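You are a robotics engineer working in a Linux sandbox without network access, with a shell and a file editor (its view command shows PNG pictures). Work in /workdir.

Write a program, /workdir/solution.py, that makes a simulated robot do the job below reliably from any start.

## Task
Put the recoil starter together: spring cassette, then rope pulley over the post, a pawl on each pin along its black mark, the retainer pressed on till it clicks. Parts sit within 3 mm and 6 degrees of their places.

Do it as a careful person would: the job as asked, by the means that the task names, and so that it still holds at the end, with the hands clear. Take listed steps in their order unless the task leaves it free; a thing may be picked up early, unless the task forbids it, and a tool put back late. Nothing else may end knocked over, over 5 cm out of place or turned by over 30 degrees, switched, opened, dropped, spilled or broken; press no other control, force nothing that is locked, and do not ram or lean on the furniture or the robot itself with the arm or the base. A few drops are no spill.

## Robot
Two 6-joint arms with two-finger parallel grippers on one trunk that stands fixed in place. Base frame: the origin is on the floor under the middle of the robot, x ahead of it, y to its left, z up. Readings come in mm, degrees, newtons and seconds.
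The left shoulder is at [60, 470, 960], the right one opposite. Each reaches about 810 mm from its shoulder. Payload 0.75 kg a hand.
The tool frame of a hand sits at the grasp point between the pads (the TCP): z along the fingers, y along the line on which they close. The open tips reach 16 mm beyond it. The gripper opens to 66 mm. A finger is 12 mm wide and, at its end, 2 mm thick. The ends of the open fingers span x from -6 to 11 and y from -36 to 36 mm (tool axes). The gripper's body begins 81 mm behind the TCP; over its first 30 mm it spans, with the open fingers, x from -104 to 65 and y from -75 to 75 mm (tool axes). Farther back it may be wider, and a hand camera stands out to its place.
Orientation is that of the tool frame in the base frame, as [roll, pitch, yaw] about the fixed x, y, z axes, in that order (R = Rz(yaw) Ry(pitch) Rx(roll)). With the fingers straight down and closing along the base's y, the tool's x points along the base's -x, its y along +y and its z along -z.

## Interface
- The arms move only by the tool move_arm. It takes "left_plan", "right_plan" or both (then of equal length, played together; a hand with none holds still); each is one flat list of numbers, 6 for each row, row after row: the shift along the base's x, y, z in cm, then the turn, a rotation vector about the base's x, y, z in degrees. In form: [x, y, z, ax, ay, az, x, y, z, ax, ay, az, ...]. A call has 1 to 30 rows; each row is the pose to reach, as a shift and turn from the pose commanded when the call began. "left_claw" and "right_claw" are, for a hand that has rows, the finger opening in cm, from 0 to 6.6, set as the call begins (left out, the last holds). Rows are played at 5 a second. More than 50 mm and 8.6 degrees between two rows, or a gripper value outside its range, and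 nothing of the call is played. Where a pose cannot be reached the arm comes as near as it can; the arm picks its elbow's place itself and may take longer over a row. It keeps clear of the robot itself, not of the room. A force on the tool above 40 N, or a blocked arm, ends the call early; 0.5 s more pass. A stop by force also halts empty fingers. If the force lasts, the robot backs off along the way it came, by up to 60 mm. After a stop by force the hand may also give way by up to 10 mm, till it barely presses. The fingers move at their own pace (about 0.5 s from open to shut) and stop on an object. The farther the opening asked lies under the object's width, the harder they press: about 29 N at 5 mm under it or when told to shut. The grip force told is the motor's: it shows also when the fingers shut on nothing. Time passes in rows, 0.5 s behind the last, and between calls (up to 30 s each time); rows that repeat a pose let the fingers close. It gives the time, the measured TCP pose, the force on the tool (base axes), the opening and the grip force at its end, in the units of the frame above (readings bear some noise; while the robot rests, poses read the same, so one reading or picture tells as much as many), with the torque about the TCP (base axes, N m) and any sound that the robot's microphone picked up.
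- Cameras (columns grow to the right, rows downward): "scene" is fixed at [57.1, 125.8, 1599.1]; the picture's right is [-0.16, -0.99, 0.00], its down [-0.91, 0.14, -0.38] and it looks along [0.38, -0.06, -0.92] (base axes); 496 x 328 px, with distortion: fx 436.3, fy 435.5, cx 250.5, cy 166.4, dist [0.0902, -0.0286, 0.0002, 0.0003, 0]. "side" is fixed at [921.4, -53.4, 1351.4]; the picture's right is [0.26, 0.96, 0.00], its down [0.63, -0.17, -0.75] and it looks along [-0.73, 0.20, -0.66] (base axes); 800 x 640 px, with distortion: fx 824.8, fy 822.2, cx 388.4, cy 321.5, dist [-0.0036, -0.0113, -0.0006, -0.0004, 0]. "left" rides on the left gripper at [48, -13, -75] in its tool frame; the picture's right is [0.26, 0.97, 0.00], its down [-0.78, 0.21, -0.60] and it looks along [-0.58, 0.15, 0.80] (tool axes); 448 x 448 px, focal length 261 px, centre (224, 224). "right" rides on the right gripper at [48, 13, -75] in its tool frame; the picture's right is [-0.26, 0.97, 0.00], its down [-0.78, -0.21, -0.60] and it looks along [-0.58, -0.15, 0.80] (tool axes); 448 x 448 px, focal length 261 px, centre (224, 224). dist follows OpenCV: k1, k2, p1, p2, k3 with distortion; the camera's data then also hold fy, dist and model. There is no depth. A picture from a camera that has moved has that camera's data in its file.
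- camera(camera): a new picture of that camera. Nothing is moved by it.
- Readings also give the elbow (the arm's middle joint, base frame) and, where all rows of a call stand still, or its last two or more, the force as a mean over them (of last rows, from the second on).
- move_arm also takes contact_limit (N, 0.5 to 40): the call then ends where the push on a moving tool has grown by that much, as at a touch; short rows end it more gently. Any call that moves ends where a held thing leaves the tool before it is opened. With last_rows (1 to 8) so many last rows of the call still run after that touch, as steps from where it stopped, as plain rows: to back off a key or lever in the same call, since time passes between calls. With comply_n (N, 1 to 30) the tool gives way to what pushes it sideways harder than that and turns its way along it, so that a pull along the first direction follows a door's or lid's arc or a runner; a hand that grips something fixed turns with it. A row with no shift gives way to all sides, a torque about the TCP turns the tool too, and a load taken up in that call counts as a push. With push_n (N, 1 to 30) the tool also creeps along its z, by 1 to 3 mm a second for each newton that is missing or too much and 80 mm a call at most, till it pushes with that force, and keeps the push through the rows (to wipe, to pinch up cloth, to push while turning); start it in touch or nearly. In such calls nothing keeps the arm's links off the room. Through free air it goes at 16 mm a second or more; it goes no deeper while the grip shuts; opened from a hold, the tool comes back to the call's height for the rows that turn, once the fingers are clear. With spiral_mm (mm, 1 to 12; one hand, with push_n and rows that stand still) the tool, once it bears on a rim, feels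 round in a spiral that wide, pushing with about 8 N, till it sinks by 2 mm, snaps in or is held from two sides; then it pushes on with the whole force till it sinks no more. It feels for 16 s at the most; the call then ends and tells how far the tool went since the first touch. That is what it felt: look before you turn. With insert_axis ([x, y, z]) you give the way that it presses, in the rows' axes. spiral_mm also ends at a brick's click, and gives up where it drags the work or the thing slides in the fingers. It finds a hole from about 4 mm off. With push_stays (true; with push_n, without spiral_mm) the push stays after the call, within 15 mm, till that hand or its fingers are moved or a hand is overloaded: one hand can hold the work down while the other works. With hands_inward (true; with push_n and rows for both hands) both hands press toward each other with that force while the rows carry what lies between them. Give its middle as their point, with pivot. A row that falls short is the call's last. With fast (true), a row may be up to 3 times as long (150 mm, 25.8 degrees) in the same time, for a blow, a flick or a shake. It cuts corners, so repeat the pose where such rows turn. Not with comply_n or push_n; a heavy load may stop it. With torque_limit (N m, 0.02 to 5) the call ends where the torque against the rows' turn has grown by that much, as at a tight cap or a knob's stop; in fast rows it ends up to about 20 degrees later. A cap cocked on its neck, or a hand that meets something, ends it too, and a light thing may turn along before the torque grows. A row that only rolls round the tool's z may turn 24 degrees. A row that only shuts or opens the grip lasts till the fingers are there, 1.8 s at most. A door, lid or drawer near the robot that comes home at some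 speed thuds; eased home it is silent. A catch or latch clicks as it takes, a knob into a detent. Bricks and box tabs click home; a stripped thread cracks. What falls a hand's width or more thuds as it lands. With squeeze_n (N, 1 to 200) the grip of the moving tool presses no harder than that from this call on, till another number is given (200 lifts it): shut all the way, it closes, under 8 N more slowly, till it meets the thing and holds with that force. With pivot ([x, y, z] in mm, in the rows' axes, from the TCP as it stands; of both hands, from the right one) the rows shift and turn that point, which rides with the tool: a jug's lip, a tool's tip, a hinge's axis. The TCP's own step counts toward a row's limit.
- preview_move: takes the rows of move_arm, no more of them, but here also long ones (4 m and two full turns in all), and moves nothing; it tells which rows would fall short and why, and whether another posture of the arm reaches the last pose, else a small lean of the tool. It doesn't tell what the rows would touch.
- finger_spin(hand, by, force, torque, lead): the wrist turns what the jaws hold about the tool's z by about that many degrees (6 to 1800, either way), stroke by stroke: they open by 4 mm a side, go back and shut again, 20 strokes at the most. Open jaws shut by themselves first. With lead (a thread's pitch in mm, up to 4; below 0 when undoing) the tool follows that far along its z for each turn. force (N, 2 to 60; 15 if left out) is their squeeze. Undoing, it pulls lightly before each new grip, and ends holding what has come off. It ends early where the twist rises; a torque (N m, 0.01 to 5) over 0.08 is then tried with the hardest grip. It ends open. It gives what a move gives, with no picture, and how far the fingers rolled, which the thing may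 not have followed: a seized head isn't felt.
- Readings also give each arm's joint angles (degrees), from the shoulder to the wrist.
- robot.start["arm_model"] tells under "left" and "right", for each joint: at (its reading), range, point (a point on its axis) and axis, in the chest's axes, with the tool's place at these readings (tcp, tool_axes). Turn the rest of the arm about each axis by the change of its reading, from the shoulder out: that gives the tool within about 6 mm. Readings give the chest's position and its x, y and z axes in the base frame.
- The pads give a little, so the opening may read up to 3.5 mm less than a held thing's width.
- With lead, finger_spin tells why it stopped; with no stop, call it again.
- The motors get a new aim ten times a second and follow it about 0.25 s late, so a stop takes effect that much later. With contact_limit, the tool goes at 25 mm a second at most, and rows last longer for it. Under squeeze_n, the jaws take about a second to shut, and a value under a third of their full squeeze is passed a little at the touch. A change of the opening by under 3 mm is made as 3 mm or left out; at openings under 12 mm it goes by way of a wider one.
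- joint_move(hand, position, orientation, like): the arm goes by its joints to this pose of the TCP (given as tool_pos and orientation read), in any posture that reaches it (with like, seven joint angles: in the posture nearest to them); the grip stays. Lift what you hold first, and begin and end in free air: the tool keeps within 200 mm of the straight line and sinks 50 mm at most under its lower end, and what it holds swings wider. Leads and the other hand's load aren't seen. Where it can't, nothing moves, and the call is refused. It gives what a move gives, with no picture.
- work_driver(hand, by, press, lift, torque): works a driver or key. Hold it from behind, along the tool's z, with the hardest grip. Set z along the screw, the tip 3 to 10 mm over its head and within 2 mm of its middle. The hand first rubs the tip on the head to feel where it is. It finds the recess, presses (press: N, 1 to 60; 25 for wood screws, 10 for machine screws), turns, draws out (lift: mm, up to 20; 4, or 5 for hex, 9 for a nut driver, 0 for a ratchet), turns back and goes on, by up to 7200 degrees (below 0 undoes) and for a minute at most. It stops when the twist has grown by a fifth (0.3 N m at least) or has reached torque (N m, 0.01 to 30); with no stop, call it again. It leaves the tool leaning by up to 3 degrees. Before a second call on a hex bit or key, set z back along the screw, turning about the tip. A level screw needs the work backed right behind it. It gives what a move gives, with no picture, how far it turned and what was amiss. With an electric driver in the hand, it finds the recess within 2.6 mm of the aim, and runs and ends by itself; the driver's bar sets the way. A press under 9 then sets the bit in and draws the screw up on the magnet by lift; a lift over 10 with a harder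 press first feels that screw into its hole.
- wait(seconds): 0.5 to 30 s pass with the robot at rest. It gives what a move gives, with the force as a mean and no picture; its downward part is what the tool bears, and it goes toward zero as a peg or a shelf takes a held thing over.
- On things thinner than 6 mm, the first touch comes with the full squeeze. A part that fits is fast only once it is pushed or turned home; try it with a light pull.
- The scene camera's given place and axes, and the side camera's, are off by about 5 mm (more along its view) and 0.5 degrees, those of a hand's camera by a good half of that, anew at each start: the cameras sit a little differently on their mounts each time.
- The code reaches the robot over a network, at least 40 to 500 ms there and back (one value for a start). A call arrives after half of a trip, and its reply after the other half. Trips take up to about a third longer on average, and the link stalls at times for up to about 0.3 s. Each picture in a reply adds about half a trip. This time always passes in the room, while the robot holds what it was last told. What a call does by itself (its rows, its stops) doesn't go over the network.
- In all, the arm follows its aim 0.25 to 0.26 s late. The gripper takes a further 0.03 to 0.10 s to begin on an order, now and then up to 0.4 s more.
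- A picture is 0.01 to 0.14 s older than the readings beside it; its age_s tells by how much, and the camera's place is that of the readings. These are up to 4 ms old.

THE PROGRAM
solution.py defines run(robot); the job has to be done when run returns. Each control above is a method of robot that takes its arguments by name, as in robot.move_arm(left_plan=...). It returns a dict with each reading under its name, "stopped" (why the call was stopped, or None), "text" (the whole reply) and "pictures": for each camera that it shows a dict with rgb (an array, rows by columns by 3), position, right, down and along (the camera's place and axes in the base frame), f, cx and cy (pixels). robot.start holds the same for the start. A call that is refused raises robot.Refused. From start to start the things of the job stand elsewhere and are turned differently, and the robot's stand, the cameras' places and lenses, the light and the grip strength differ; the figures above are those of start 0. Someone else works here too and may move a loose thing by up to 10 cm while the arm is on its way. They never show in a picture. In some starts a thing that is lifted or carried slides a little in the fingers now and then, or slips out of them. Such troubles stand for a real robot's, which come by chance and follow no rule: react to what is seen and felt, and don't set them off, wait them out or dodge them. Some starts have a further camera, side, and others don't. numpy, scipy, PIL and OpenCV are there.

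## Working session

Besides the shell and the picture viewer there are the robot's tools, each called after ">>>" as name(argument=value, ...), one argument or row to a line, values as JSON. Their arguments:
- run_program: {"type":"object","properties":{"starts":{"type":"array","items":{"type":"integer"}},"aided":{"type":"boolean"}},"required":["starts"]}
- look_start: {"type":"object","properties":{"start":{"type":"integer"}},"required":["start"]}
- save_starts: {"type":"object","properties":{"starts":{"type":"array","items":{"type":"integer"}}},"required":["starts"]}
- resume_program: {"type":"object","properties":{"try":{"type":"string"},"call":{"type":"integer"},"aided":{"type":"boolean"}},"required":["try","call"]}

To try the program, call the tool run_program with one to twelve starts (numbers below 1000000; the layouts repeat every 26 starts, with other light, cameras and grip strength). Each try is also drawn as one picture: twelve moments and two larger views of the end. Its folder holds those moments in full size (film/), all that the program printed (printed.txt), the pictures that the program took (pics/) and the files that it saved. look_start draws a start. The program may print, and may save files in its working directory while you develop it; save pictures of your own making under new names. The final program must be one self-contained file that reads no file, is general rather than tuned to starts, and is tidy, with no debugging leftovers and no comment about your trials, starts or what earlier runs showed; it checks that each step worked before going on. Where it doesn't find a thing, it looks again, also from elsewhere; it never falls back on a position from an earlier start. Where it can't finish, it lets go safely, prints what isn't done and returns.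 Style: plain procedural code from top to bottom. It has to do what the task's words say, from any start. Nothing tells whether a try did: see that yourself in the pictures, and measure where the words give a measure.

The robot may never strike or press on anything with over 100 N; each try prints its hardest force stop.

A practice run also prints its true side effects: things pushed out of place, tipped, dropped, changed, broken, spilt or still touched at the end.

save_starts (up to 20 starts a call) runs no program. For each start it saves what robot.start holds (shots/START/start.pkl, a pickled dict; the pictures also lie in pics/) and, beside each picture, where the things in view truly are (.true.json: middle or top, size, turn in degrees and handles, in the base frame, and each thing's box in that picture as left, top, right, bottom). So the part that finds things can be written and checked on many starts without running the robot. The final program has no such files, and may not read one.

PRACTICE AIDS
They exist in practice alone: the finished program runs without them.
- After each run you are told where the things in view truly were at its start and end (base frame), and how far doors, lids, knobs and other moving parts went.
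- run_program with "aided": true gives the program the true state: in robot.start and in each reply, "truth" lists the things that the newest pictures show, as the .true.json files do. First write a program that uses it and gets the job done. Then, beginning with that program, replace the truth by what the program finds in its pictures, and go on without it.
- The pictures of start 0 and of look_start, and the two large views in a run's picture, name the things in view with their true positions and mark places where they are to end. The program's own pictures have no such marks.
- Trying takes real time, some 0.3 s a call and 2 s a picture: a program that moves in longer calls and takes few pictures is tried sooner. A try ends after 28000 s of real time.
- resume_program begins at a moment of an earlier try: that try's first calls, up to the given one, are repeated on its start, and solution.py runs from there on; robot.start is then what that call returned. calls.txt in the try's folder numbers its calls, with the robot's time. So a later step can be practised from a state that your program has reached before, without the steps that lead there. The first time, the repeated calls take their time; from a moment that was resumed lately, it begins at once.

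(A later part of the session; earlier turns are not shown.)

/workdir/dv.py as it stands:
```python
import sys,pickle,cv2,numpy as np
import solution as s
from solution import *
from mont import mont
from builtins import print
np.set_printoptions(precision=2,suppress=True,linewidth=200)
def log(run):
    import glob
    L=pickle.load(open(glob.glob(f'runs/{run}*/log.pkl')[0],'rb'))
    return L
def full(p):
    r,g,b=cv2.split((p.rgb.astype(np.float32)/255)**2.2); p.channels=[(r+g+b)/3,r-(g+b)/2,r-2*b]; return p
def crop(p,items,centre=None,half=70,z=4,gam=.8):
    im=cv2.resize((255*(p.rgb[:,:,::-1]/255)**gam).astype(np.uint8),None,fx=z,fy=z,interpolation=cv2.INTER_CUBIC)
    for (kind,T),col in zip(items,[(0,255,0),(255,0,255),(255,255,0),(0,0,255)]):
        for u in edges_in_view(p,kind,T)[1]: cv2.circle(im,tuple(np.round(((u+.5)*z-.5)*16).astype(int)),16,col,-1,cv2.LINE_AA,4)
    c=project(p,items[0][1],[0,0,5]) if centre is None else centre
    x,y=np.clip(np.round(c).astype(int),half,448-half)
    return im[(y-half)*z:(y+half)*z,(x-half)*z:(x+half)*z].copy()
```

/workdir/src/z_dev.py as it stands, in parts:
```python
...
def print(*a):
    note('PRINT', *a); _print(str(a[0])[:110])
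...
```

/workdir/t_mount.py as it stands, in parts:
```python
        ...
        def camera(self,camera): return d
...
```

```bash
cd /workdir && cat src/z_dev.py; cat ed.py; cat dry.py; ls runs | tail -12; cat resume.txt 2>/dev/null; tail -40 runs/023_start73/notes.txt
```

```text
import pickle, time, traceback, os
np.set_printoptions(precision=2, suppress=True, linewidth=200)
LOG, NOTES, T0 = [], [], time.time()
def note(*a):
    NOTES.append(' '.join(str(np.round(x, 2) if isinstance(x, (float, np.floating, np.ndarray)) else x) for x in a))
note.moves = []
def keep(name, arm, picture):
    LOG.append((name, arm.side, SimpleNamespace(**{k: v for k, v in vars(picture).items() if k != 'channels'}), tool_of(arm), arm.opening, arm.grasp and arm.grasp.prior, snap(WORLD[0])))
    note(f'  [{len(LOG) - 1} {name} t={arm.reply["time"]}]')
def snap(world):
    robot = world.robot
    world.robot = None
    for arm in world.arms: arm.robot = None; arm.reply = {k: v for k, v in arm.reply.items() if k != 'pictures'}
    data = pickle.dumps(world)
    world.robot = robot
    for arm in world.arms: arm.robot = robot
    return data
class Counted:
    def __init__(self, robot): self._r, self.n = robot, 0
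    def __getattr__(self, name):
        value = getattr(self._r, name)
        if name in ('start', 'Refused'): return value
        def call(**k):
            self.n += 1
            reply = value(**k)
            heard = [l for l in reply['text'].split('\n') if l.startswith(('heard', 'stopped'))]
            if heard: note('   HEARD', self.n, reply.get('time'), heard)
            return reply
        return call
_run, _print, _new_world, _install, WORLD = run, print, new_world, install, []
def print(*a):
    note('PRINT', *a); _print(str(a[0])[:110])
def new_world(robot):
    if robot.start['time'] > 1:
        path = open('/workdir/resume.txt').read().strip()
        world = pickle.load(open('/workdir/runs/' + path, 'rb')); world.robot = robot
        robot.n = int(path.split('_')[-1][:-4])
        for arm in world.arms: arm.robot = robot
    else:
        world = _new_world(robot)
    WORLD.append(world)
    return world
def install(world, kind):
    open(f'w_{kind}_{world.robot.n}.pkl', 'wb').write(snap(world))
    note('INSTALL', kind, 'call', world.robot.n)
    _install(world, kind)
def run(robot):
    try:
        _run(Counted(robot))
    except Exception:
        note(traceback.format_exc()); raise
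    finally:
        note('real', time.time() - T0, 'cpu', time.process_time())
        pickle.dump(LOG, open('log.pkl', 'wb')); pickle.dump(note.moves, open('moves.pkl', 'wb')); open('notes.txt', 'w').write('\n'.join(NOTES) + '\n')
def sub(f,a,b):
    f='src/'+f; s=open(f).read(); assert s.count(a)==1,(f,a,s.count(a)); open(f,'w').write(s.replace(a,b))
def func(f,name,new):
    import re
    f='src/'+f; s=open(f).read()
    m=re.search(r'^def '+name+r'\(.*?(?=^\S|\Z)',s[:],re.S|re.M)
    a=m.start(); rest=s[a+4:]
    n=re.search(r'\n\n\n|\n*\Z',rest)
    b=a+4+n.start()
    s=s[:a]+new.strip('\n')+s[b:] if new.strip() else s[:a]+s[b+3:]
    open(f,'w').write(s)
import sys,pickle,json,glob,time,re,numpy as np
import solution as s
from solution import *
from builtins import print
np.set_printoptions(precision=0,suppress=True,linewidth=200)
def truth(n):
    seen={}
    for f in glob.glob(f'shots/{n}/pics/*.true.json'):
        for t in json.load(open(f))['things']: seen[(t['name'],tuple(t['centre']))]=t
    return list(seen.values())
class R:
    class Refused(Exception): pass
def dry(n,shift=None,when=None,verbose=False):
    robot=R(); robot.start=pickle.load(open(f'shots/{n}/start.pkl','rb'))
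    world=s._new_world(robot); T=truth(n); pawls=[t for t in world.things if t.kind=='pawl']; clut=[]
    for t in T:
        c=np.array(t['centre'][:2]); y=t.get('yaw',0); nm=t['name']
        if nm=='starter housing': world.housing.pose=pose((*(c-15.5*heading(y+90)),702),y)
        if nm=='spring cassette': world.things[1].pose=pose((*c,702))
        if nm=='rope pulley': world.pulley.pose=pose((*c,702),y+90-12+0)
        if nm=='retainer': world.things[5].pose=pose((*c,702))
        if nm=='starter pawl': pawls.pop().pose=pose((*(c-7.7*heading(y+90)),702),y+90)
        for k,key in (('fuel bottle','bottle'),('funnel','funnel'),('hose clips carton','carton')):
            if nm==k: clut+=[(*c,r,702+top) for r,top in CLUTTER[key]]
    world.clutter=np.array(clut).reshape(-1,4)
    rows=[0]
    box=[pose((*t['centre'][:2],702),t['yaw']) for t in T if t['name']=='hose clips carton']; worst=[99]
    def follow(arm,path,free=True):
        for q in path:
            for b in box:
                P=carry_points(inv(b)@tool_at(arm,q),hand_points(arm.opening,arm.grasp and (arm.grasp.thing.kind,arm.grasp.pose)))
                worst[0]=min(worst[0],(np.abs(P)-(60,50,70)).max(1).min())
        arm.joints=np.clip(path[-1],*FULL_RANGE); arm.command=forward(arm.side,arm.joints); rows[0]+=len(path)+3
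    def set_opening(arm,o,**k): arm.opening=o if o else W[0]
    W=[0]; take0=TAKE
    def take(world,arm,thing,grip): W[0]=grip.width; take0(world,arm,thing,grip)
    def calibrate(world,arm):
        for o in world.arms:
            if o is not arm: park(world,o)
        for v in [(0, 85, 130), (65, 60, 100), (-65, 60, 100), (0, 45, 90)]: s.look_at(world,arm,world.housing.pose[:2,3],*v)
        arm.calibrated=True; world.housing.measured=True
    def sight_loose(world,arm,p,kind,near):
        t=min(loose(world,kind),key=lambda t:norm(t.pose[:2,3]-near)); t.measured=True; return t
    def survey(world,thorough=False):
        for a in world.arms: park(world,a)
    def lower(arm,goal,*a,**k): follow(arm,[joints_for(arm,goal)]); return 0
    def check_seat(world,arm,thing,base,place): thing.base,thing.place=base,inv(base.pose)@thing.pose
    s.__dict__.update(follow=follow,set_opening=set_opening,take=take,calibrate=calibrate,sight_loose=sight_loose,survey=survey,lower=lower,check_seat=check_seat,
        relax=lambda a:0,hand_picture=lambda a:None,behind=lambda *a:None,keep=lambda *a:0,wide_fit=lambda p,k,g,*a:(g,1),sight_held=lambda *a:0,
        sight_assembly=lambda w,p:seated(w,'pawl'),press_home=lambda a:0,settle=lambda arm,goal,*a,**k:follow(arm,[joints_for(arm,goal)]),sight_housing=lambda w,p,d:w.housing.pose)
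    s.NOTES.clear(); t0=time.process_time(); out='ok'
    try:
        for k in range(5):
            if when==k: place_housing(world,pose((*shift,0))@world.housing.pose)
            if k==4:
                for pawl in seated(world,'pawl'):
                    keepp=pawl.place; pawl.place=pawl.place@pose(yaw=7)
                    try: s.plan_pinch(world,pawl)
                    except Failure as e: s.note('PLAN nopinch')
                    pawl.place=keepp
            s._install(world,to_do(world)[0])
        for a in world.arms: park(world,a)
    except Failure as e: out='FAIL '+str(e)
    print(n,out,'housing',world.housing.pose[:2,3],'rows',rows[0],'cpu',round(time.process_time()-t0),'carton',round(worst[0]),'ways',[l.split()[1] for l in s.NOTES if l.startswith('    way') and int(l.split()[1])>7])
    for l in s.NOTES:
        if verbose and l.startswith(('PLAN','PINCH')): print('    ',re.sub(r'(\d)\.\d+',r'\1',re.sub(' +',' ',l)))
    sys.stdout.flush()
TAKE=s.take
if __name__=='__main__':
    for n in eval(sys.argv[1]): dry(n,verbose=True)
018_start1
018_start3
019_start1
020_start1
021_start55
021_start57
022_start1
023_start52
023_start55
023_start57
023_start73
024_start73
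018_start1/w_pawl_180.pkl
   HEARD 128 227.5 ['stopped in row 15 (left hand): the held thing left the tool; the commanded pose is now the measured one']
PRINT Trouble: the left arm was stopped: stopped in row 15 (left hand): the held thing left the tool; the commanded pose is now the measured one.
INSTALL pawl call 129
    way 0 4.06 2
    tremor [-0.07  0.06 -0.07  0.02 -0.04 -0.04] [-0.14  0.16  0.05]
  [25 see_pawl t=235.1]
  sight pawl [566.  36.] 1.0 [573.01  39.81 702.3 ] -128.0
 direct inf relay 6.83 easiest 0.44
PLAN pawl 6.83 left tilt 30 w 26.0 relay [400. 160.] [-39.65  65.74  50.93 -10.05  34.73  10.3 ]
    way 0 16.31 1
    tremor [-0.1  -0.12  0.22  0.15 -0.2  -0.22] [0. 0. 0.]
  [26 over_pawl t=240.4]
  over 1.0 [ 0.22  0.4   0.04 -0.32 -0.03 -0.08] 0.34
    tremor [-0.11 -0.11  0.15  0.08 -0.11 -0.19] [0. 0. 0.]
  [27 over_pawl t=244.1]
  over 0.99 [ 0.16 -0.5   0.19 -0.19  0.04  0.07] 0.53
    z 0.0 [ 1.17 -0.61  0.87] [8.2, -6.8, -2.5] 41.6
    z -1.0 [ 0.95 -0.33  0.38] [-2.2, 1.2, 2.2] 41.6
  grip at [-0.95  0.33 -0.38  0.17  0.53  0.25]
  width 25.6
    tremor [-0.12 -0.11  0.1   0.19 -0.   -0.29] [0. 0. 0.]
  [28 held_pawl t=256.8]
  held 1.0 [ 0.32  0.82  0.08 -0.73  0.04  2.32] loose 1.0 [ 0.31  0.67  0.12 -1.24  0.24  2.84]
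    way 0 20.19 2
   HEARD 146 263.7 ['stopped in row 25 (left hand): the held thing left the tool; the commanded pose is now the measured one']
PRINT Trouble: the left arm was stopped: stopped in row 25 (left hand): the held thing left the tool; the commanded pose is now the measured one.
INSTALL pawl call 147
    way 0 1.3 2
    tremor [-0.07  0.1  -0.15  0.03  0.03 -0.1 ] [-0.    0.05  0.02]
  [29 see_pawl t=275.6]
  sight pawl [567.41  76.21] 0.49 [554.9   75.51 701.92] -119.63
    way 1 1.84 3
    tremor [-0.04 -0.02  0.29  0.09 -0.46 -0.17] [0.   1.17 0.  ]
  [30 see_pawl t=280.1]
  sight pawl [567.41  76.21] 0.47 [553.96  80.16 701.82] 107.05
    way 0 1.21 2
PRINT Trouble: the left arm has fallen short.
    way 0 139.07 2
PRINT Not done: pawl, pawl, retainer
real 291.08 cpu 13.54
```

```bash
cd /workdir && ls runs/024_start73; cat runs/024_start73/printed.txt | cut -c1-400 | head -60; grep -n -E 'PLAN|HEARD|held|width|PRINT' runs/023_start73/notes.txt | cut -c1-220; tail -30 runs/023_start73/calls.txt | cut -c1-260
```

```text
calls.txt
film
film.png
printed.txt
solution.py
time: 284.9
left_tool_pos: [465.6, 110.6, 1080.1]
left_orientation: [-176.7, 6.9, 171.6]
left_force: [-2.8, 3.3, 0.5]
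left_ft_torque: [-0.12, -0.07, 0.08]
left_gripper_width: 65.6
left_gripper_force: 0.1
left_joint angles: [41.9, 46.2, 0.0, 13.0, -1.1, 113.2, 32.8]
left_elbow: [251.9, 298.1, 1123.9]
left hand out of reach, approached as far as the arm can: row 16 (row 16: the arm is stretched; short by 4.0 mm and 0.0 degrees)
right_tool_pos: [383.4, -581.0, 1081.4]
right_orientation: [178.5, -0.6, 179.5]
right_force: [-0.5, -0.1, 0.1]
right_ft_torque: [0.02, 0.01, 0.03]
right_gripper_width: 66.0
right_gripper_force: 0.0
right_joint angles: [-19.6, -2.6, 0.0, 89.0, 1.2, 94.7, -19.1]
right_elbow: [103.1, -485.0, 1262.1]
left joints allow a turn about the tool's z of: [200.0, -140.0]
chest position: [-0.1, -0.0, 960.0]
chest axes: [[1.0, 0.0, 0.0], [0.0, 1.0, 0.0], [0.0, 0.0, 1.0]]
{'stopped': None, 'time': 284.9, 'left_tool_pos': [465.6, 110.6, 1080.1], 'left_orientation': [-176.7, 6.9, 171.6], 'left_force': [-2.8, 3.3, 0.5], 'left_ft_torque': [-0.12, -0.07, 0.08], 'left_gripper_width': 65.6, 'left_gripper_force': 0.1, 'left_joint angles': [41.9, 46.2, 0.0, 13.0, -1.1, 113.2, 32.8], 'left_elbow': [251.9, 298.1, 1123.9], 'left hand out of reach, approached as far as the arm 
51:PLAN cassette 0.36 left tilt 0 w 54.4 seat [0. 0.] [-47.62  40.32  99.92  -4.25  40.88  -2.69]
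61:  width 54.0
63:  [7 held_cassette t=89.7]
64:  held 0.88 [ 0.01 -0.43  0.32 -0.27  0.1   0.  ] loose 0.87 [-0.   -0.43  0.34 -0.26  0.12  0.02]
68:  held 0.94 [-0.01 -0.41  0.31 -0.27  0.1   0.  ] loose 0.95 [-0.02 -0.41  0.33 -0.27  0.12  0.03]
72:  held 0.96 [ 0.   -0.41  0.29 -0.25  0.06  0.  ] loose 0.96 [-0.01 -0.41  0.31 -0.25  0.09  0.02]
106:PLAN pulley 3.24 left tilt 20 w 52.0 seat [0. 0.] [-48.94  61.13  54.59  -8.46  45.69  11.06]
117:  width 52.8
119:  [15 held_pulley t=156.6]
120:  held 0.83 [-0.6  -0.34 -0.14 -0.03  0.04 -0.09] loose 0.84 [-0.66 -0.43 -0.21 -0.09  0.12 -0.11]
124:  held 0.85 [-0.63 -0.3  -0.18  0.07  0.16 -0.1 ] loose 0.85 [-0.65 -0.32 -0.19  0.06  0.18 -0.11]
128:  held 0.83 [-0.56 -0.25 -0.11  0.04  0.05 -0.08] loose 0.83 [-0.58 -0.26 -0.13  0.04  0.06 -0.09]
133:  held 0.84 [-0.59 -0.33 -0.16 -0.02  0.08 -0.08] loose 0.84 [-0.6  -0.31 -0.15  0.    0.1  -0.09]
164:PLAN pawl 4.94 left tilt 20 w 26.0 relay [500. 280.] [-36.78  65.31  48.59 -11.23  48.07  18.85]
174:  width 25.6
176:  [24 held_pawl t=222.6]
177:  held 0.99 [ 0.26  0.02  0.12 -0.17 -0.05 -0.83] loose 0.99 [ 0.28  0.11  0.05 -0.19 -0.44 -1.33]
179:   HEARD 128 227.5 ['stopped in row 15 (left hand): the held thing left the tool; the commanded pose is now the measured one']
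180:PRINT Trouble: the left arm was stopped: stopped in row 15 (left hand): the held thing left the tool; the commanded pose is now the measured one.
187:PLAN pawl 6.83 left tilt 30 w 26.0 relay [400. 160.] [-39.65  65.74  50.93 -10.05  34.73  10.3 ]
198:  width 25.6
200:  [28 held_pawl t=256.8]
201:  held 1.0 [ 0.32  0.82  0.08 -0.73  0.04  2.32] loose 1.0 [ 0.31  0.67  0.12 -1.24  0.24  2.84]
203:   HEARD 146 263.7 ['stopped in row 25 (left hand): the held thing left the tool; the commanded pose is now the measured one']
204:PRINT Trouble: the left arm was stopped: stopped in row 25 (left hand): the held thing left the tool; the commanded pose is now the measured one.
215:PRINT Trouble: the left arm has fallen short.
217:PRINT Not done: pawl, pawl, retainer
128 227.5 s move_arm
129 229.2 s move_arm
130 233.5 s move_arm
131 235.1 s move_arm
132 235.6 s camera
133 238.2 s move_arm
134 240.4 s move_arm
135 240.8 s camera
136 244.1 s move_arm
137 244.6 s camera
138 247.0 s move_arm
139 248.3 s move_arm
140 249.4 s move_arm
141 250.4 s move_arm
142 252.1 s move_arm
143 253.5 s move_arm
144 256.8 s move_arm
145 257.1 s camera
146 263.7 s move_arm
147 265.4 s move_arm
148 272.3 s move_arm
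149 273.8 s move_arm
150 275.6 s move_arm
151 276.0 s camera
152 280.1 s move_arm
153 280.5 s camera
154 284.9 s move_arm
155 287.9 s move_arm
156 289.4 s move_arm
157 294.1 s move_arm
```

```bash
cd /workdir && cat summary.txt | head -40; cat t_d.py; cat v1.py v3.py
```

```text
0 ['scene', 'right', 'left', 'side'] L [423.4, 299.4, 1035.3] [179.6, -1.0, 179.9] R [335.7, -108.0, 1021.0] [-179.0, -0.8, -179.7] chest [-0.0, -0.0, 960.0] scene [  57.1  125.8 1599.1] (328, 496, 3) 436
     starter housing [396.0, 106.0, 729.0] [128.0, 159.0, 55.0] -44.0 [702.0, 757.0]
     spring cassette [209.0, 95.0, 707.0] [56.0, 53.0, 10.0] 83.0 [702.0, 712.0]
     rope pulley [334.0, -50.0, 718.0] [78.0, 78.0, 32.0] -137.0 [702.0, 734.0]
     starter pawl [357.0, 202.0, 706.0] [12.0, 27.0, 9.0] 88.0 [702.0, 711.0]
     starter pawl [516.0, 18.0, 706.0] [12.0, 27.0, 9.0] -47.0 [702.0, 711.0]
     retainer [391.0, 256.0, 709.0] [42.0, 40.0, 14.0] 139.0 [702.0, 716.0]
    other: [('fuel bottle cap', [389.0, 389.0], 896.0), ('fuel bottle', [389.0, 389.0], 892.0), ('funnel', [502.0, 304.0], 802.0), ('hose clips carton', [580.0, 148.0], 772.0), ('parts scale tare button', [558.0, 494.0], 0), ('measuring jug', [742.0, 361.0], 847.0)]
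1 ['scene', 'right', 'left', 'side'] L [393.1, 140.9, 971.2] [179.1, -0.9, 179.8] R [381.0, -169.0, 960.6] [-179.1, -0.9, -179.8] chest [-0.0, 0.1, 960.3] scene [ 104.6 -199.3 1587.4] (328, 496, 3) 430
     starter housing [491.0, -20.0, 729.0] [128.0, 159.0, 55.0] -82.0 [702.0, 757.0]
     spring cassette [531.0, 141.0, 707.0] [56.0, 53.0, 10.0] 132.0 [702.0, 712.0]
     rope pulley [427.0, 139.0, 718.0] [78.0, 78.0, 32.0] 180.0 [702.0, 734.0]
     starter pawl [506.0, -179.0, 706.0] [12.0, 27.0, 9.0] 163.0 [702.0, 711.0]
     starter pawl [326.0, -109.0, 706.0] [12.0, 27.0, 9.0] -139.0 [702.0, 711.0]
     retainer [427.0, -149.0, 709.0] [42.0, 40.0, 14.0] 8.0 [702.0, 716.0]
    other: [('fuel bottle cap', [700.0, 150.0], 896.0), ('fuel bottle', [700.0, 150.0], 892.0), ('hose clips carton', [665.0, -155.0], 772.0), ('funnel', [720.0, 10.0], 802.0)]
2 ['scene', 'right', 'left', 'side'] L [369.3, 195.0, 978.4] [179.1, -1.0, 179.9] R [449.8, -722.8, 927.9] [178.9, -1.6, 179.7] chest [0.1, -0.0, 959.8] scene [ 387.  -465.6 1830. ] (328, 496, 3) 438
     starter housing [426.0, 84.0, 729.0] [128.0, 159.0, 55.0] 118.0 [702.0, 757.0]
     spring cassette [486.0, 290.0, 707.0] [56.0, 53.0, 10.0] 56.0 [702.0, 712.0]
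     rope pulley [569.0, 209.0, 718.0] [78.0, 78.0, 32.0] 179.0 [702.0, 734.0]
     starter pawl [584.0, 36.0, 706.0] [12.0, 27.0, 9.0] 159.0 [702.0, 711.0]
     starter pawl [506.0, -35.0, 706.0] [12.0, 27.0, 9.0] -57.0 [702.0, 711.0]
     retainer [520.0, -108.0, 709.0] [42.0, 40.0, 14.0] 59.0 [702.0, 716.0]
    other: [('fuel bottle cap', [530.0, 389.0], 896.0), ('fuel bottle', [530.0, 389.0], 892.0), ('funnel', [643.0, 304.0], 802.0), ('hose clips carton', [721.0, 148.0], 772.0)]
3 ['scene', 'right', 'left', 'side'] L [328.1, 132.0, 986.7] [178.9, -0.7, 179.9] R [357.5, -216.7, 1045.6] [-179.2, -0.7, -179.8] chest [0.0, 0.1, 959.9] scene [ 134.6 -122.1 1650.9] (328, 496, 3) 438
     starter housing [398.0, -92.0, 729.0] [128.0, 159.0, 55.0] -175.0 [702.0, 757.0]
     spring cassette [462.0, 54.0, 707.0] [56.0, 53.0, 10.0] -126.0 [702.0, 712.0]
     rope pulley [258.0, 35.0, 718.0] [78.0, 78.0, 32.0] -117.0 [702.0, 734.0]
     starter pawl [407.0, 137.0, 706.0] [12.0, 27.0, 9.0] 22.0 [702.0, 711.0]
     starter pawl [377.0, 78.0, 706.0] [12.0, 27.0, 9.0] -24.0 [702.0, 711.0]
     retainer [434.0, -233.0, 709.0] [42.0, 40.0, 14.0] 90.0 [702.0, 716.0]
    other: [('fuel bottle cap', [600.0, 150.0], 896.0), ('fuel bottle', [600.0, 150.0], 892.0), ('hose clips carton', [565.0, -155.0], 772.0), ('funnel', [620.0, 10.0], 802.0)]
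4 ['scene', 'right', 'left', 'side'] L [343.0, 82.3, 1015.5] [178.8, -0.8, 179.7] R [373.4, -263.5, 1033.0] [-179.3, -1.0, -179.9] chest [-0.1, -0.1, 960.1] scene [ 404.   -11.6 1642.3] (328, 496, 3) 378
     starter housing [439.0, -97.0, 729.0] [128.0, 159.0, 55.0] -91.0 [702.0, 757.0]
     spring cassette [532.0, 53.0, 707.0] [56.0, 53.0, 10.0] 2.0 [702.0, 712.0]
     rope pulley [367.0, 78.0, 718.0] [78.0, 78.0, 32.0] -40.0 [702.0, 734.0]
     starter pawl [320.0, -189.0, 706.0] [12.0, 27.0, 9.0] 157.0 [702.0, 711.0]
     starter pawl [300.0, -88.0, 706.0] [12.0, 27.0, 9.0] 152.0 [702.0, 711.0]
     retainer [391.0, -244.0, 709.0] [42.0, 40.0, 14.0] 112.0 [702.0, 716.0]
    other: [('fuel bottle cap', [650.0, 100.0], 896.0), ('hose clips carton', [615.0, -205.0], 772.0), ('fuel bottle', [650.0, 100.0], 892.0), ('funnel', [670.0, -40.0], 802.0)]
from dry import *
import dry as D
plan0=s.plan
def plan(world,thing):
    try:
        r=plan0(world,thing)
        last=float([l for l in s.NOTES if l.startswith('PLAN')][-1].split()[2])
        if last<30: return r
    except Failure: r=None
    print(thing.kind,thing.pose[:2,3],round(yaw_of(thing.pose)),[round(distance(a,thing.pose[:2,3])) for a in world.arms])
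    solids=cylinders(others(world,thing))
    for arm in world.arms:
        rows=[]
        for g in grips(thing.kind,False):
            tool=thing.pose@g.pose; q=joints_for(arm,tool)
            over=np.abs(q-q.clip(*WORK_RANGE)).sum()
            rows.append((over,g.tilt,g.skew,q,clearance(world,tool,hand_points(g.opening),solids),clearance(world,tool,hand_points(g.width+12),solids)))
        rows.sort(key=lambda r:r[0]+max(0,3-r[5]))
        for x in rows[:5]: print('   ',arm.side,round(x[0],1),x[1],x[2],x[3],round(x[4]),round(x[5]))
    print('   spots',len(free_spots(world,thing)))
    if r is None: raise Failure('x')
    return r
s.plan=plan
for n in eval(sys.argv[1]): D.dry(n)
from dv import *
L=log(sys.argv[1]); idx=[int(a) for a in sys.argv[2].split(',')]
half=int(sys.argv[3]) if len(sys.argv)>3 else 70; z=int(sys.argv[4]) if len(sys.argv)>4 else 3
ims=[]
for i in idx:
    name,side,p,tool,op,prior=L[i][:6]; p=full(p)
    kind=name.split('_')[-1]
    c=project(p,tool,FINGERTIP)
    im=crop(p,[(kind,tool@prior)] if prior is not None else [],centre=c,half=half,z=z)
    cv2.putText(im,f'{i} {name} {op}',(5,15),0,.5,(0,255,255),1); ims.append(im)
mont(ims,'pics/m.png',4 if half*z<=180 else 3)
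from dv import *
L=log(sys.argv[1]); ims=[]
for i in [int(a) for a in sys.argv[2].split(',')]:
    name,side,p,tool,op,prior=L[i][:6]
    im=(255*(p.rgb[:,:,::-1]/255)**.8).astype(np.uint8).copy()
    cv2.putText(im,f'{i} {name} {op}',(5,15),0,.5,(0,255,255),1); ims.append(im)
mont(ims,'pics/m.png',3)
```

```bash
cd /workdir && cat > solution.py <<'EOF'
def run(robot):
    for k in range(8):
        r = robot.wait(seconds=3)
        robot.camera(camera="left")
        print(r["time"], r["left_gripper_width"], r["left_gripper_force"], r.get("stopped"))
EOF
sed -n 120,130p runs/023_start73/calls.txt
```

```text
120 212.7 s move_arm
121 213.8 s move_arm
122 214.9 s move_arm
123 216.1 s move_arm
124 217.8 s move_arm
125 219.3 s move_arm
126 222.6 s move_arm
127 222.9 s camera
128 227.5 s move_arm
129 229.2 s move_arm
130 233.5 s move_arm
```

>>> resume_program(
  try="023_start73",
  call=127,
)

```text
start 73: the program ran to its end; ended at 259 s after 16 calls; force stops 0; side effects: rs pawl1 is still touched; picture: runs/025_start73/film.png
truly, at the start (base frame, mm): starter housing middle [502.0, 143.0, 729.0], turned -44.0 degrees; spring cassette middle [339.0, 145.0, 707.0], turned 70.0 degrees; rope pulley middle [453.0, -25.0, 718.0], turned 61.0 degrees; starter pawl middle [556.0, 19.0, 706.0], turned 141.0 degrees; starter pawl middle [550.0, 58.0, 706.0], turned 119.0 degrees; retainer middle [404.0, 284.0, 709.0], turned 173.0 degrees; fuel bottle cap middle [495.0, 424.0, 886.0], turned -45.0 degrees; fuel bottle middle [495.0, 424.0, 797.0], turned -45.0 degrees; funnel middle [608.0, 339.0, 752.0], turned -45.0 degrees; hose clips carton middle [686.0, 184.0, 737.0], turned -31.0 degrees
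truly, at the end (base frame, mm): starter housing middle [503.0, 142.0, 729.0], turned -44.0 degrees; spring cassette middle [496.0, 134.0, 711.0], turned 73.0 degrees; rope pulley middle [496.0, 134.0, 732.0], turned 90.0 degrees; starter pawl middle [556.0, 19.0, 706.0], turned 141.0 degrees; starter pawl middle [552.0, 57.0, 777.0], turned 118.0 degrees; retainer middle [404.0, 284.0, 709.0], turned 173.0 degrees; hose clips carton middle [686.0, 184.0, 737.0], turned -31.0 degrees; funnel middle [608.0, 339.0, 752.0], turned -45.0 degrees; fuel bottle middle [495.0, 424.0, 797.0], turned -45.0 degrees; fuel bottle cap middle [495.0, 424.0, 886.0], turned -45.0 degrees
227.0 25.6 32.2 None
231.4 25.6 32.2 None
235.8 25.6 31.6 None
240.2 25.6 32.3 None
244.7 25.6 31.5 None
249.1 25.6 32.5 None
253.6 25.6 32.1 None
258.0 25.6 31.1 None
```

```bash
cd /workdir && grep -l 'left the tool' runs/*/notes.txt runs/*/printed.txt 2>/dev/null; cat > solution.py <<'EOF'
def run(robot):
    for k in range(10):
        d = (-0.4, 1.6) if k < 8 else (0.4, -1.6)
        r = robot.move_arm(left_plan=[d[0]/2, d[1]/2, 0.3, 0, 0, 0, d[0], d[1], 0.6, 0, 0, 0])
        robot.camera(camera="left")
        print(r["time"], r["left_tool_pos"], r["left_gripper_width"], r["left_gripper_force"], r.get("stopped"))
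        if r["stopped"]:
            print(r["text"][-600:])
            break
EOF
```

```text
runs/015_start3/notes.txt
runs/023_start73/notes.txt
runs/015_start3/printed.txt
runs/023_start73/printed.txt
```

>>> resume_program(
  try="023_start73",
  call=127,
)

```text
start 73: the program ran to its end; ended at 242 s after 20 calls; force stops 0; side effects: rs pawl1 is still touched; picture: runs/026_start73/film.png
truly, at the start (base frame, mm): starter housing middle [502.0, 143.0, 729.0], turned -44.0 degrees; spring cassette middle [339.0, 145.0, 707.0], turned 70.0 degrees; rope pulley middle [453.0, -25.0, 718.0], turned 61.0 degrees; starter pawl middle [556.0, 19.0, 706.0], turned 141.0 degrees; starter pawl middle [550.0, 58.0, 706.0], turned 119.0 degrees; retainer middle [404.0, 284.0, 709.0], turned 173.0 degrees; fuel bottle cap middle [495.0, 424.0, 886.0], turned -45.0 degrees; fuel bottle middle [495.0, 424.0, 797.0], turned -45.0 degrees; funnel middle [608.0, 339.0, 752.0], turned -45.0 degrees; hose clips carton middle [686.0, 184.0, 737.0], turned -31.0 degrees
truly, at the end (base frame, mm): starter housing middle [503.0, 142.0, 729.0], turned -44.0 degrees; rope pulley middle [496.0, 134.0, 732.0], turned 90.0 degrees; starter pawl middle [556.0, 19.0, 706.0], turned 141.0 degrees; starter pawl middle [529.0, 154.0, 848.0], turned 118.0 degrees; retainer middle [404.0, 284.0, 709.0], turned 173.0 degrees; hose clips carton middle [686.0, 184.0, 737.0], turned -31.0 degrees; funnel middle [608.0, 339.0, 752.0], turned -45.0 degrees; fuel bottle cap middle [495.0, 424.0, 886.0], turned -45.0 degrees; fuel bottle middle [495.0, 424.0, 797.0], turned -45.0 degrees
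224.4 [545.5, 80.8, 792.8] 25.6 31.7 None
226.2 [542.8, 96.3, 800.3] 25.6 32.2 None
228.0 [538.3, 112.0, 807.5] 25.6 31.6 None
229.8 [534.3, 127.6, 815.1] 25.6 31.9 None
231.7 [530.9, 143.2, 821.6] 25.6 32.0 None
233.5 [527.1, 159.6, 828.7] 25.6 32.2 None
235.3 [523.5, 174.7, 835.2] 25.6 32.1 None
237.1 [520.2, 189.8, 842.6] 25.6 32.1 None
239.0 [524.5, 179.4, 855.8] 25.6 31.2 None
240.9 [528.4, 163.3, 863.2] 25.6 32.6 None
```

```bash
cd /workdir && grep -n -B14 -A4 'left the tool' runs/015_start3/notes.txt | cut -c1-220 | head -60; ls runs/023_start73 runs/023_start73/film; sed -n 160,186p runs/023_start73/notes.txt | cut -c1-200
```

```text
132-  [23 over_pawl t=283.7]
133-  over 1.0 [ 0.2   1.24 -0.27  0.02  0.02  0.04] -0.32
134-  [24 over_pawl t=289.2]
135-  over 1.0 [ 0.79  0.69 -0.21  0.04  0.06  0.02] -0.53
136-    z 1.07 [ 1.85 -1.72  3.81] [-2.0, 3.2, 2.7]
137-    z -1.93 [ 1.88 -1.74  1.78] [-3.5, 4.6, 3.5]
138-  grip at [-1.88  1.74 -1.78  0.42  0.27 -0.28]
139-  width 25.8
140-  [25 held_pawl t=301.8]
141-  held 0.92 [ 0.09 -1.31  0.71  0.03 -0.06 -0.24] loose 1.0 [-0.22 -1.04  2.22 -0.72  1.34 -0.56]
142-  [26 aim_pawl t=309.0]
143-  held 0.5 [ 0.08 -1.34  0.29  0.1   0.12  4.51] loose 0.6 [  0.06  -1.32   0.09   1.12   0.8  -25.75]
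144-  housing q 0.57 [ 1.57 11.57  0.92  0.03  0.2  -0.55]
145-PRINT pawl: the housing is not where it was
146:PRINT pawl: the left arm was stopped: stopped in row 4 (left hand): the held thing left the tool; the commanded pose is now the measured one
147- clutter bottle [620. 152.] 0.48
148- clutter funnel [624.  24.] 0.81
149- clutter carton [ 566. -138.] 1.65
150- survey retainer [(np.float32(1.3505708), array([ 434., -228.]))]
--
213-    z -2.56 [ 3.63 -1.79  1.49] [-0.4, 2.6, 11.1]
214-  grip at [-3.63  1.79 -1.49  0.45  0.78 -0.46]
215-  width 25.8
216-  [39 held_pawl t=526.3]
217-  held 0.78 [ 0.15 -0.01  0.19 -0.09  0.02  0.34] loose 0.84 [-0.2   0.39  1.67 -0.24  1.86 -0.14]
218-  [40 aim_pawl t=531.1]
219-  held 0.53 [ 0.18  0.06  0.19  0.02 -0.02 -1.58] loose 0.51 [  0.26  -1.07  -2.96  -1.46  -0.1  -22.46]
220-  housing q 0.5 [ 6.05  9.81 -0.01  0.08  0.07  0.29]
221-PRINT pawl: the housing is not where it was
222- clutter bottle [620. 152.] 0.48
223- clutter funnel [624.  24.] 0.82
224- clutter carton [ 566. -138.] 1.65
225- survey retainer [(np.float32(1.3541754), array([ 434., -228.]))]
226- survey pawl [(np.float32(0.34095317), array([ 458., -218.]))]
227:PRINT pawl: the left arm was stopped: stopped in row 22 (left hand): the held thing left the tool; the commanded pose is now the measured one
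228- clutter bottle [620. 152.] 0.48
229- clutter funnel [624.  24.] 0.82
230- clutter carton [ 566. -138.] 1.65
231- survey retainer [(np.float32(1.3520482), array([ 434., -228.]))]
runs/023_start73:
calls.txt
film
film.png
log.pkl
moves.pkl
notes.txt
pics
printed.txt
solution.py
w_cassette_0.pkl
w_pawl_112.pkl
w_pawl_129.pkl
w_pawl_147.pkl
w_pulley_65.pkl

runs/023_start73/film:
00_0s.png
01_15s.png
02_39s.png
03_67s.png
04_83s.png
05_100s.png
06_119s.png
07_144s.png
08_171s.png
09_213s.png
10_254s.png
11_294s.png
    tremor [-0.09  0.14 -0.18 -0.02  0.03 -0.06] [0. 0. 0.]
  [21 see_pawl t=200.1]
  sight pawl [560.  74.] 1.0 [567.84  76.45 702.27] -149.73
 direct inf relay 4.94 easiest 0.44
PLAN pawl 4.94 left tilt 20 w 26.0 relay [500. 280.] [-36.78  65.31  48.59 -11.23  48.07  18.85]
    way 0 2.42 2
    tremor [ 0.   -0.05  0.23 -0.21 -0.32  0.02] [0. 0. 0.]
  [22 over_pawl t=205.9]
  over 1.0 [ 0.2   0.26 -0.24 -0.47 -0.01 -0.02] 0.04
    tremor [-0.09 -0.06  0.08  0.06 -0.08 -0.18] [0. 0. 0.]
  [23 over_pawl t=209.7]
  over 1.0 [ 0.28 -0.27  0.17 -0.25  0.    0.24] 0.2
    z 0.0 [-1.13  1.53 -0.67] [-9.1, 6.3, 4.3] 42.0
  grip at [ 1.13 -1.53  0.67 -0.2  -0.29  0.18]
  width 25.6
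    tremor [-0.09 -0.06  0.09  0.07 -0.07 -0.15] [0. 0. 0.]
  [24 held_pawl t=222.6]
  held 0.99 [ 0.26  0.02  0.12 -0.17 -0.05 -0.83] loose 0.99 [ 0.28  0.11  0.05 -0.19 -0.44 -1.33]
    way 26 -1.03 3
   HEARD 128 227.5 ['stopped in row 15 (left hand): the held thing left the tool; the commanded pose is now the measured one']
PRINT Trouble: the left arm was stopped: stopped in row 15 (left hand): the held thing left the tool; the commanded pose is now the measured one.
INSTALL pawl call 129
    way 0 4.06 2
    tremor [-0.07  0.06 -0.07  0.02 -0.04 -0.04] [-0.14  0.16  0.05]
  [25 see_pawl t=235.1]
  sight pawl [566.  36.] 1.0 [573.01  39.81 702.3 ] -128.0
 direct inf relay 6.83 easiest 0.44
```

```bash
cd /workdir && cat > solution.py <<'EOF'
import numpy as np
def run(robot):
    share = (1 - np.cos(np.pi * np.arange(1, 10) / 9)) / 2
    for d in [(-4, 10, 8, 0, 0, 0), (0, 0, 0, 0, 0, 45), (0, 0, 0, 0, 0, -45), (-3, 12, 0, 0, 0, 0), (3, -12, 0, 0, 0, 0),
              (0, 0, 0, 0, 20, 0), (0, 0, 0, 0, -20, 0), (-3, 14, 0, 0, 0, 45), (3, -14, 0, 0, 0, -45), (-3, 14, 0, 0, 0, 45), (3, -14, 0, 0, 0, -45)]:
        r = robot.move_arm(left_plan=[float(v) for v in np.outer(share, d).ravel()])
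        robot.camera(camera="left")
        print(d, r["time"], r["left_tool_pos"], r["left_gripper_width"], r["left_gripper_force"], r.get("stopped"))
        if r["stopped"]:
            break
EOF
```

```text
(no output)
```

>>> resume_program(
  try="023_start73",
  call=127,
)

```text
start 73: the program ran to its end; ended at 236 s after 8 calls; force stops 0; side effects: none; picture: runs/027_start73/film.png
truly, at the start (base frame, mm): starter housing middle [502.0, 143.0, 729.0], turned -44.0 degrees; spring cassette middle [339.0, 145.0, 707.0], turned 70.0 degrees; rope pulley middle [453.0, -25.0, 718.0], turned 61.0 degrees; starter pawl middle [556.0, 19.0, 706.0], turned 141.0 degrees; starter pawl middle [550.0, 58.0, 706.0], turned 119.0 degrees; retainer middle [404.0, 284.0, 709.0], turned 173.0 degrees; fuel bottle cap middle [495.0, 424.0, 886.0], turned -45.0 degrees; fuel bottle middle [495.0, 424.0, 797.0], turned -45.0 degrees; funnel middle [608.0, 339.0, 752.0], turned -45.0 degrees; hose clips carton middle [686.0, 184.0, 737.0], turned -31.0 degrees
truly, at the end (base frame, mm): starter housing middle [503.0, 142.0, 729.0], turned -44.0 degrees; rope pulley middle [496.0, 134.0, 732.0], turned 90.0 degrees; starter pawl middle [556.0, 19.0, 706.0], turned 141.0 degrees; starter pawl middle [563.0, 89.0, 706.0], turned 149.0 degrees; fuel bottle cap middle [495.0, 424.0, 886.0], turned -45.0 degrees; funnel middle [608.0, 339.0, 752.0], turned -45.0 degrees; fuel bottle middle [495.0, 424.0, 797.0], turned -45.0 degrees; hose clips carton middle [686.0, 184.0, 737.0], turned -31.0 degrees
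(-4, 10, 8, 0, 0, 0) 225.8 [513.1, 161.1, 873.9] 25.6 31.7 None
(0, 0, 0, 0, 0, 45) 229.0 [513.2, 169.0, 877.1] 25.6 32.2 None
(0, 0, 0, 0, 0, -45) 232.2 [510.2, 163.4, 882.7] 25.6 31.9 None
(-3, 12, 0, 0, 0, 0) 235.0 [500.2, 217.8, 877.3] 0.0 22.8 stopped in row 5 (left hand): the held thing left the tool; the commanded pose is now the measured one
```

```bash
cd /workdir && ls runs/027_start73/pics | head; python - <<'EOF'
import cv2,glob,numpy as np
f=sorted(glob.glob('runs/026_start73/pics/*left.png'))[-1:]+sorted(glob.glob('runs/027_start73/pics/*left.png'))[-5:]
print(f)
ims=[cv2.resize(cv2.imread(x)[130:290,140:330],None,fx=2.5,fy=2.5,interpolation=cv2.INTER_CUBIC) for x in f]
while len(ims)%3: ims.append(ims[0]*0)
cv2.imwrite('pics/m.png',np.vstack([np.hstack(ims[i:i+3]) for i in range(0,len(ims),3)]))
EOF
```

```text
156_left.json
156_left.png
158_left.json
158_left.png
160_left.json
160_left.png
162_left.json
162_left.png
165_left.json
165_left.png
['runs/026_start73/pics/177_left.png', 'runs/027_start73/pics/156_left.png', 'runs/027_start73/pics/158_left.png', 'runs/027_start73/pics/160_left.png', 'runs/027_start73/pics/162_left.png', 'runs/027_start73/pics/165_left.png']
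```

View /workdir/pics/m.png

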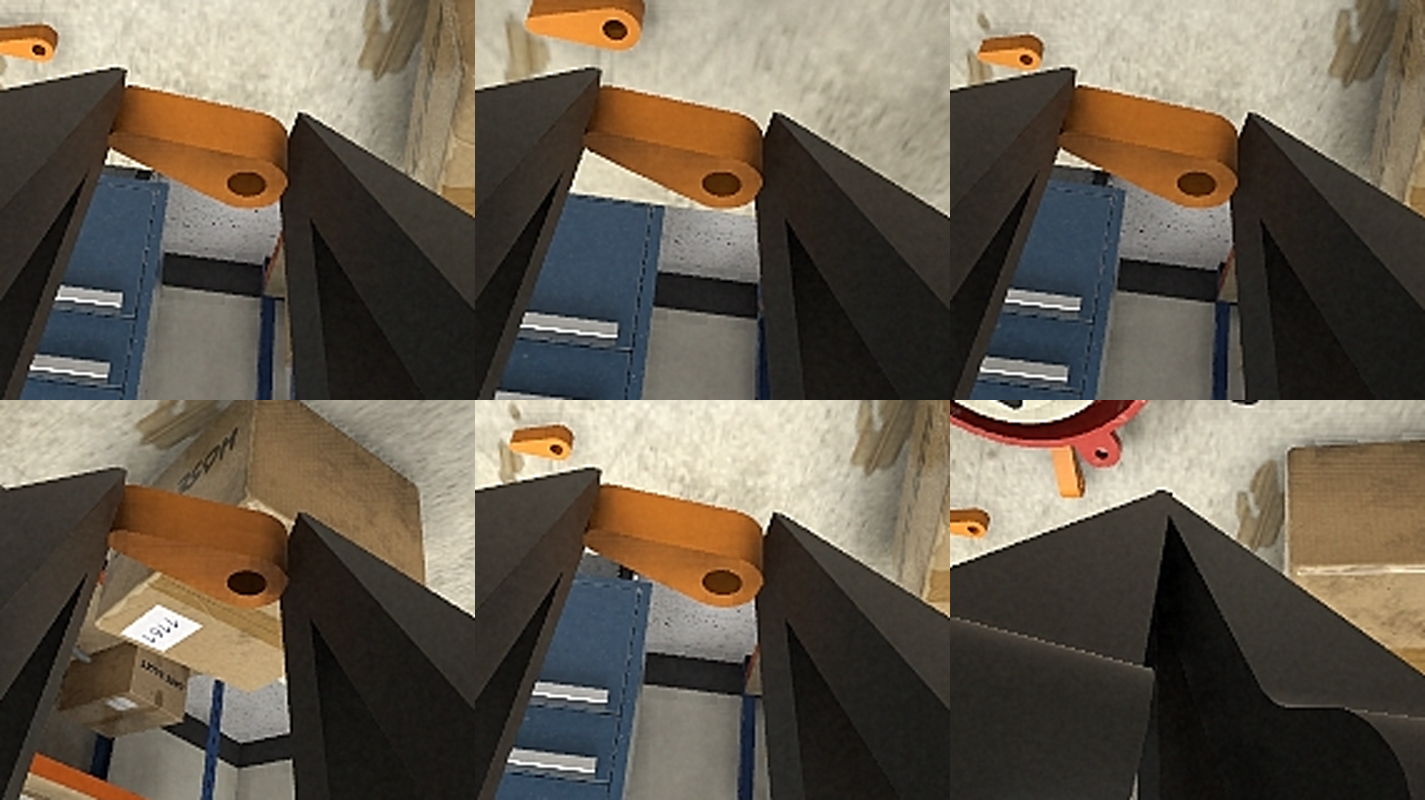

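```bash
cd /workdir && cat > solution.py <<'EOF'
import numpy as np
def run(robot):
    share = (1 - np.cos(np.pi * np.arange(1, 10) / 9)) / 2
    r = robot.move_arm(left_plan=[0.0] * 18, left_claw=0, squeeze_n=10)
    print(r["time"], r["left_tool_pos"], r["left_gripper_width"], r["left_gripper_force"], r.get("stopped"))
    for d in [(-4, 10, 8, 0, 0, 0), (0, 0, 0, 0, 0, 45), (0, 0, 0, 0, 0, -45), (-3, 12, 0, 0, 0, 0), (3, -12, 0, 0, 0, 0),
              (0, 0, 0, 0, 20, 0), (0, 0, 0, 0, -20, 0), (-3, 14, 0, 0, 0, 45), (3, -14, 0, 0, 0, -45), (-3, 14, 0, 0, 0, 45), (3, -14, 0, 0, 0, -45)]:
        r = robot.move_arm(left_plan=[float(v) for v in np.outer(share, d).ravel()])
        robot.camera(camera="left")
        print(d, r["time"], r["left_tool_pos"], r["left_gripper_width"], r["left_gripper_force"], r.get("stopped"))
        if r["stopped"]:
            break
EOF
```

```text
(no output)
```

>>> resume_program(
  try="023_start73",
  call=127,
)

```text
start 73: the program ran to its end; ended at 254 s after 19 calls; force stops 0; side effects: none; picture: runs/028_start73/film.png
truly, at the start (base frame, mm): starter housing middle [502.0, 143.0, 729.0], turned -44.0 degrees; spring cassette middle [339.0, 145.0, 707.0], turned 70.0 degrees; rope pulley middle [453.0, -25.0, 718.0], turned 61.0 degrees; starter pawl middle [556.0, 19.0, 706.0], turned 141.0 degrees; starter pawl middle [550.0, 58.0, 706.0], turned 119.0 degrees; retainer middle [404.0, 284.0, 709.0], turned 173.0 degrees; fuel bottle cap middle [495.0, 424.0, 886.0], turned -45.0 degrees; fuel bottle middle [495.0, 424.0, 797.0], turned -45.0 degrees; funnel middle [608.0, 339.0, 752.0], turned -45.0 degrees; hose clips carton middle [686.0, 184.0, 737.0], turned -31.0 degrees
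truly, at the end (base frame, mm): starter housing middle [503.0, 142.0, 729.0], turned -44.0 degrees; rope pulley middle [496.0, 134.0, 732.0], turned 90.0 degrees; starter pawl middle [556.0, 19.0, 706.0], turned 141.0 degrees; starter pawl middle [463.0, 240.0, 706.0], turned -150.0 degrees; fuel bottle cap middle [495.0, 424.0, 886.0], turned -45.0 degrees; fuel bottle middle [495.0, 424.0, 797.0], turned -45.0 degrees; funnel middle [608.0, 339.0, 752.0], turned -45.0 degrees; hose clips carton middle [686.0, 184.0, 737.0], turned -31.0 degrees; measuring jug middle [849.0, 396.0, 774.0], turned 55.0 degrees
truly, parts that move: parts scale tare button slides from 0 (shut) to 2 (open) mm: -0 at the start, -0 to -0 on the way, -0 at the end
224.6 [551.3, 67.7, 786.2] 26.0 10.8 None
(-4, 10, 8, 0, 0, 0) 227.2 [513.6, 161.6, 873.7] 26.0 11.5 None
(0, 0, 0, 0, 0, 45) 230.5 [513.8, 168.1, 880.3] 26.0 10.8 None
(0, 0, 0, 0, 0, -45) 233.8 [510.7, 163.7, 882.5] 26.0 11.5 None
(-3, 12, 0, 0, 0, 0) 237.2 [484.0, 281.9, 880.5] 26.0 11.2 None
(3, -12, 0, 0, 0, 0) 240.4 [513.7, 167.3, 882.9] 26.0 11.1 None
(0, 0, 0, 0, 20, 0) 243.6 [511.2, 162.3, 883.2] 26.0 11.3 None
(0, 0, 0, 0, -20, 0) 246.9 [515.6, 166.8, 873.9] 26.0 10.9 None
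(-3, 14, 0, 0, 0, 45) 250.1 [483.1, 300.9, 880.4] 26.0 11.5 None
(3, -14, 0, 0, 0, -45) 253.4 [493.7, 255.3, 885.7] 0.0 12.4 stopped in row 4 (left hand): the held thing left the tool; the commanded pose is now the measured one
```

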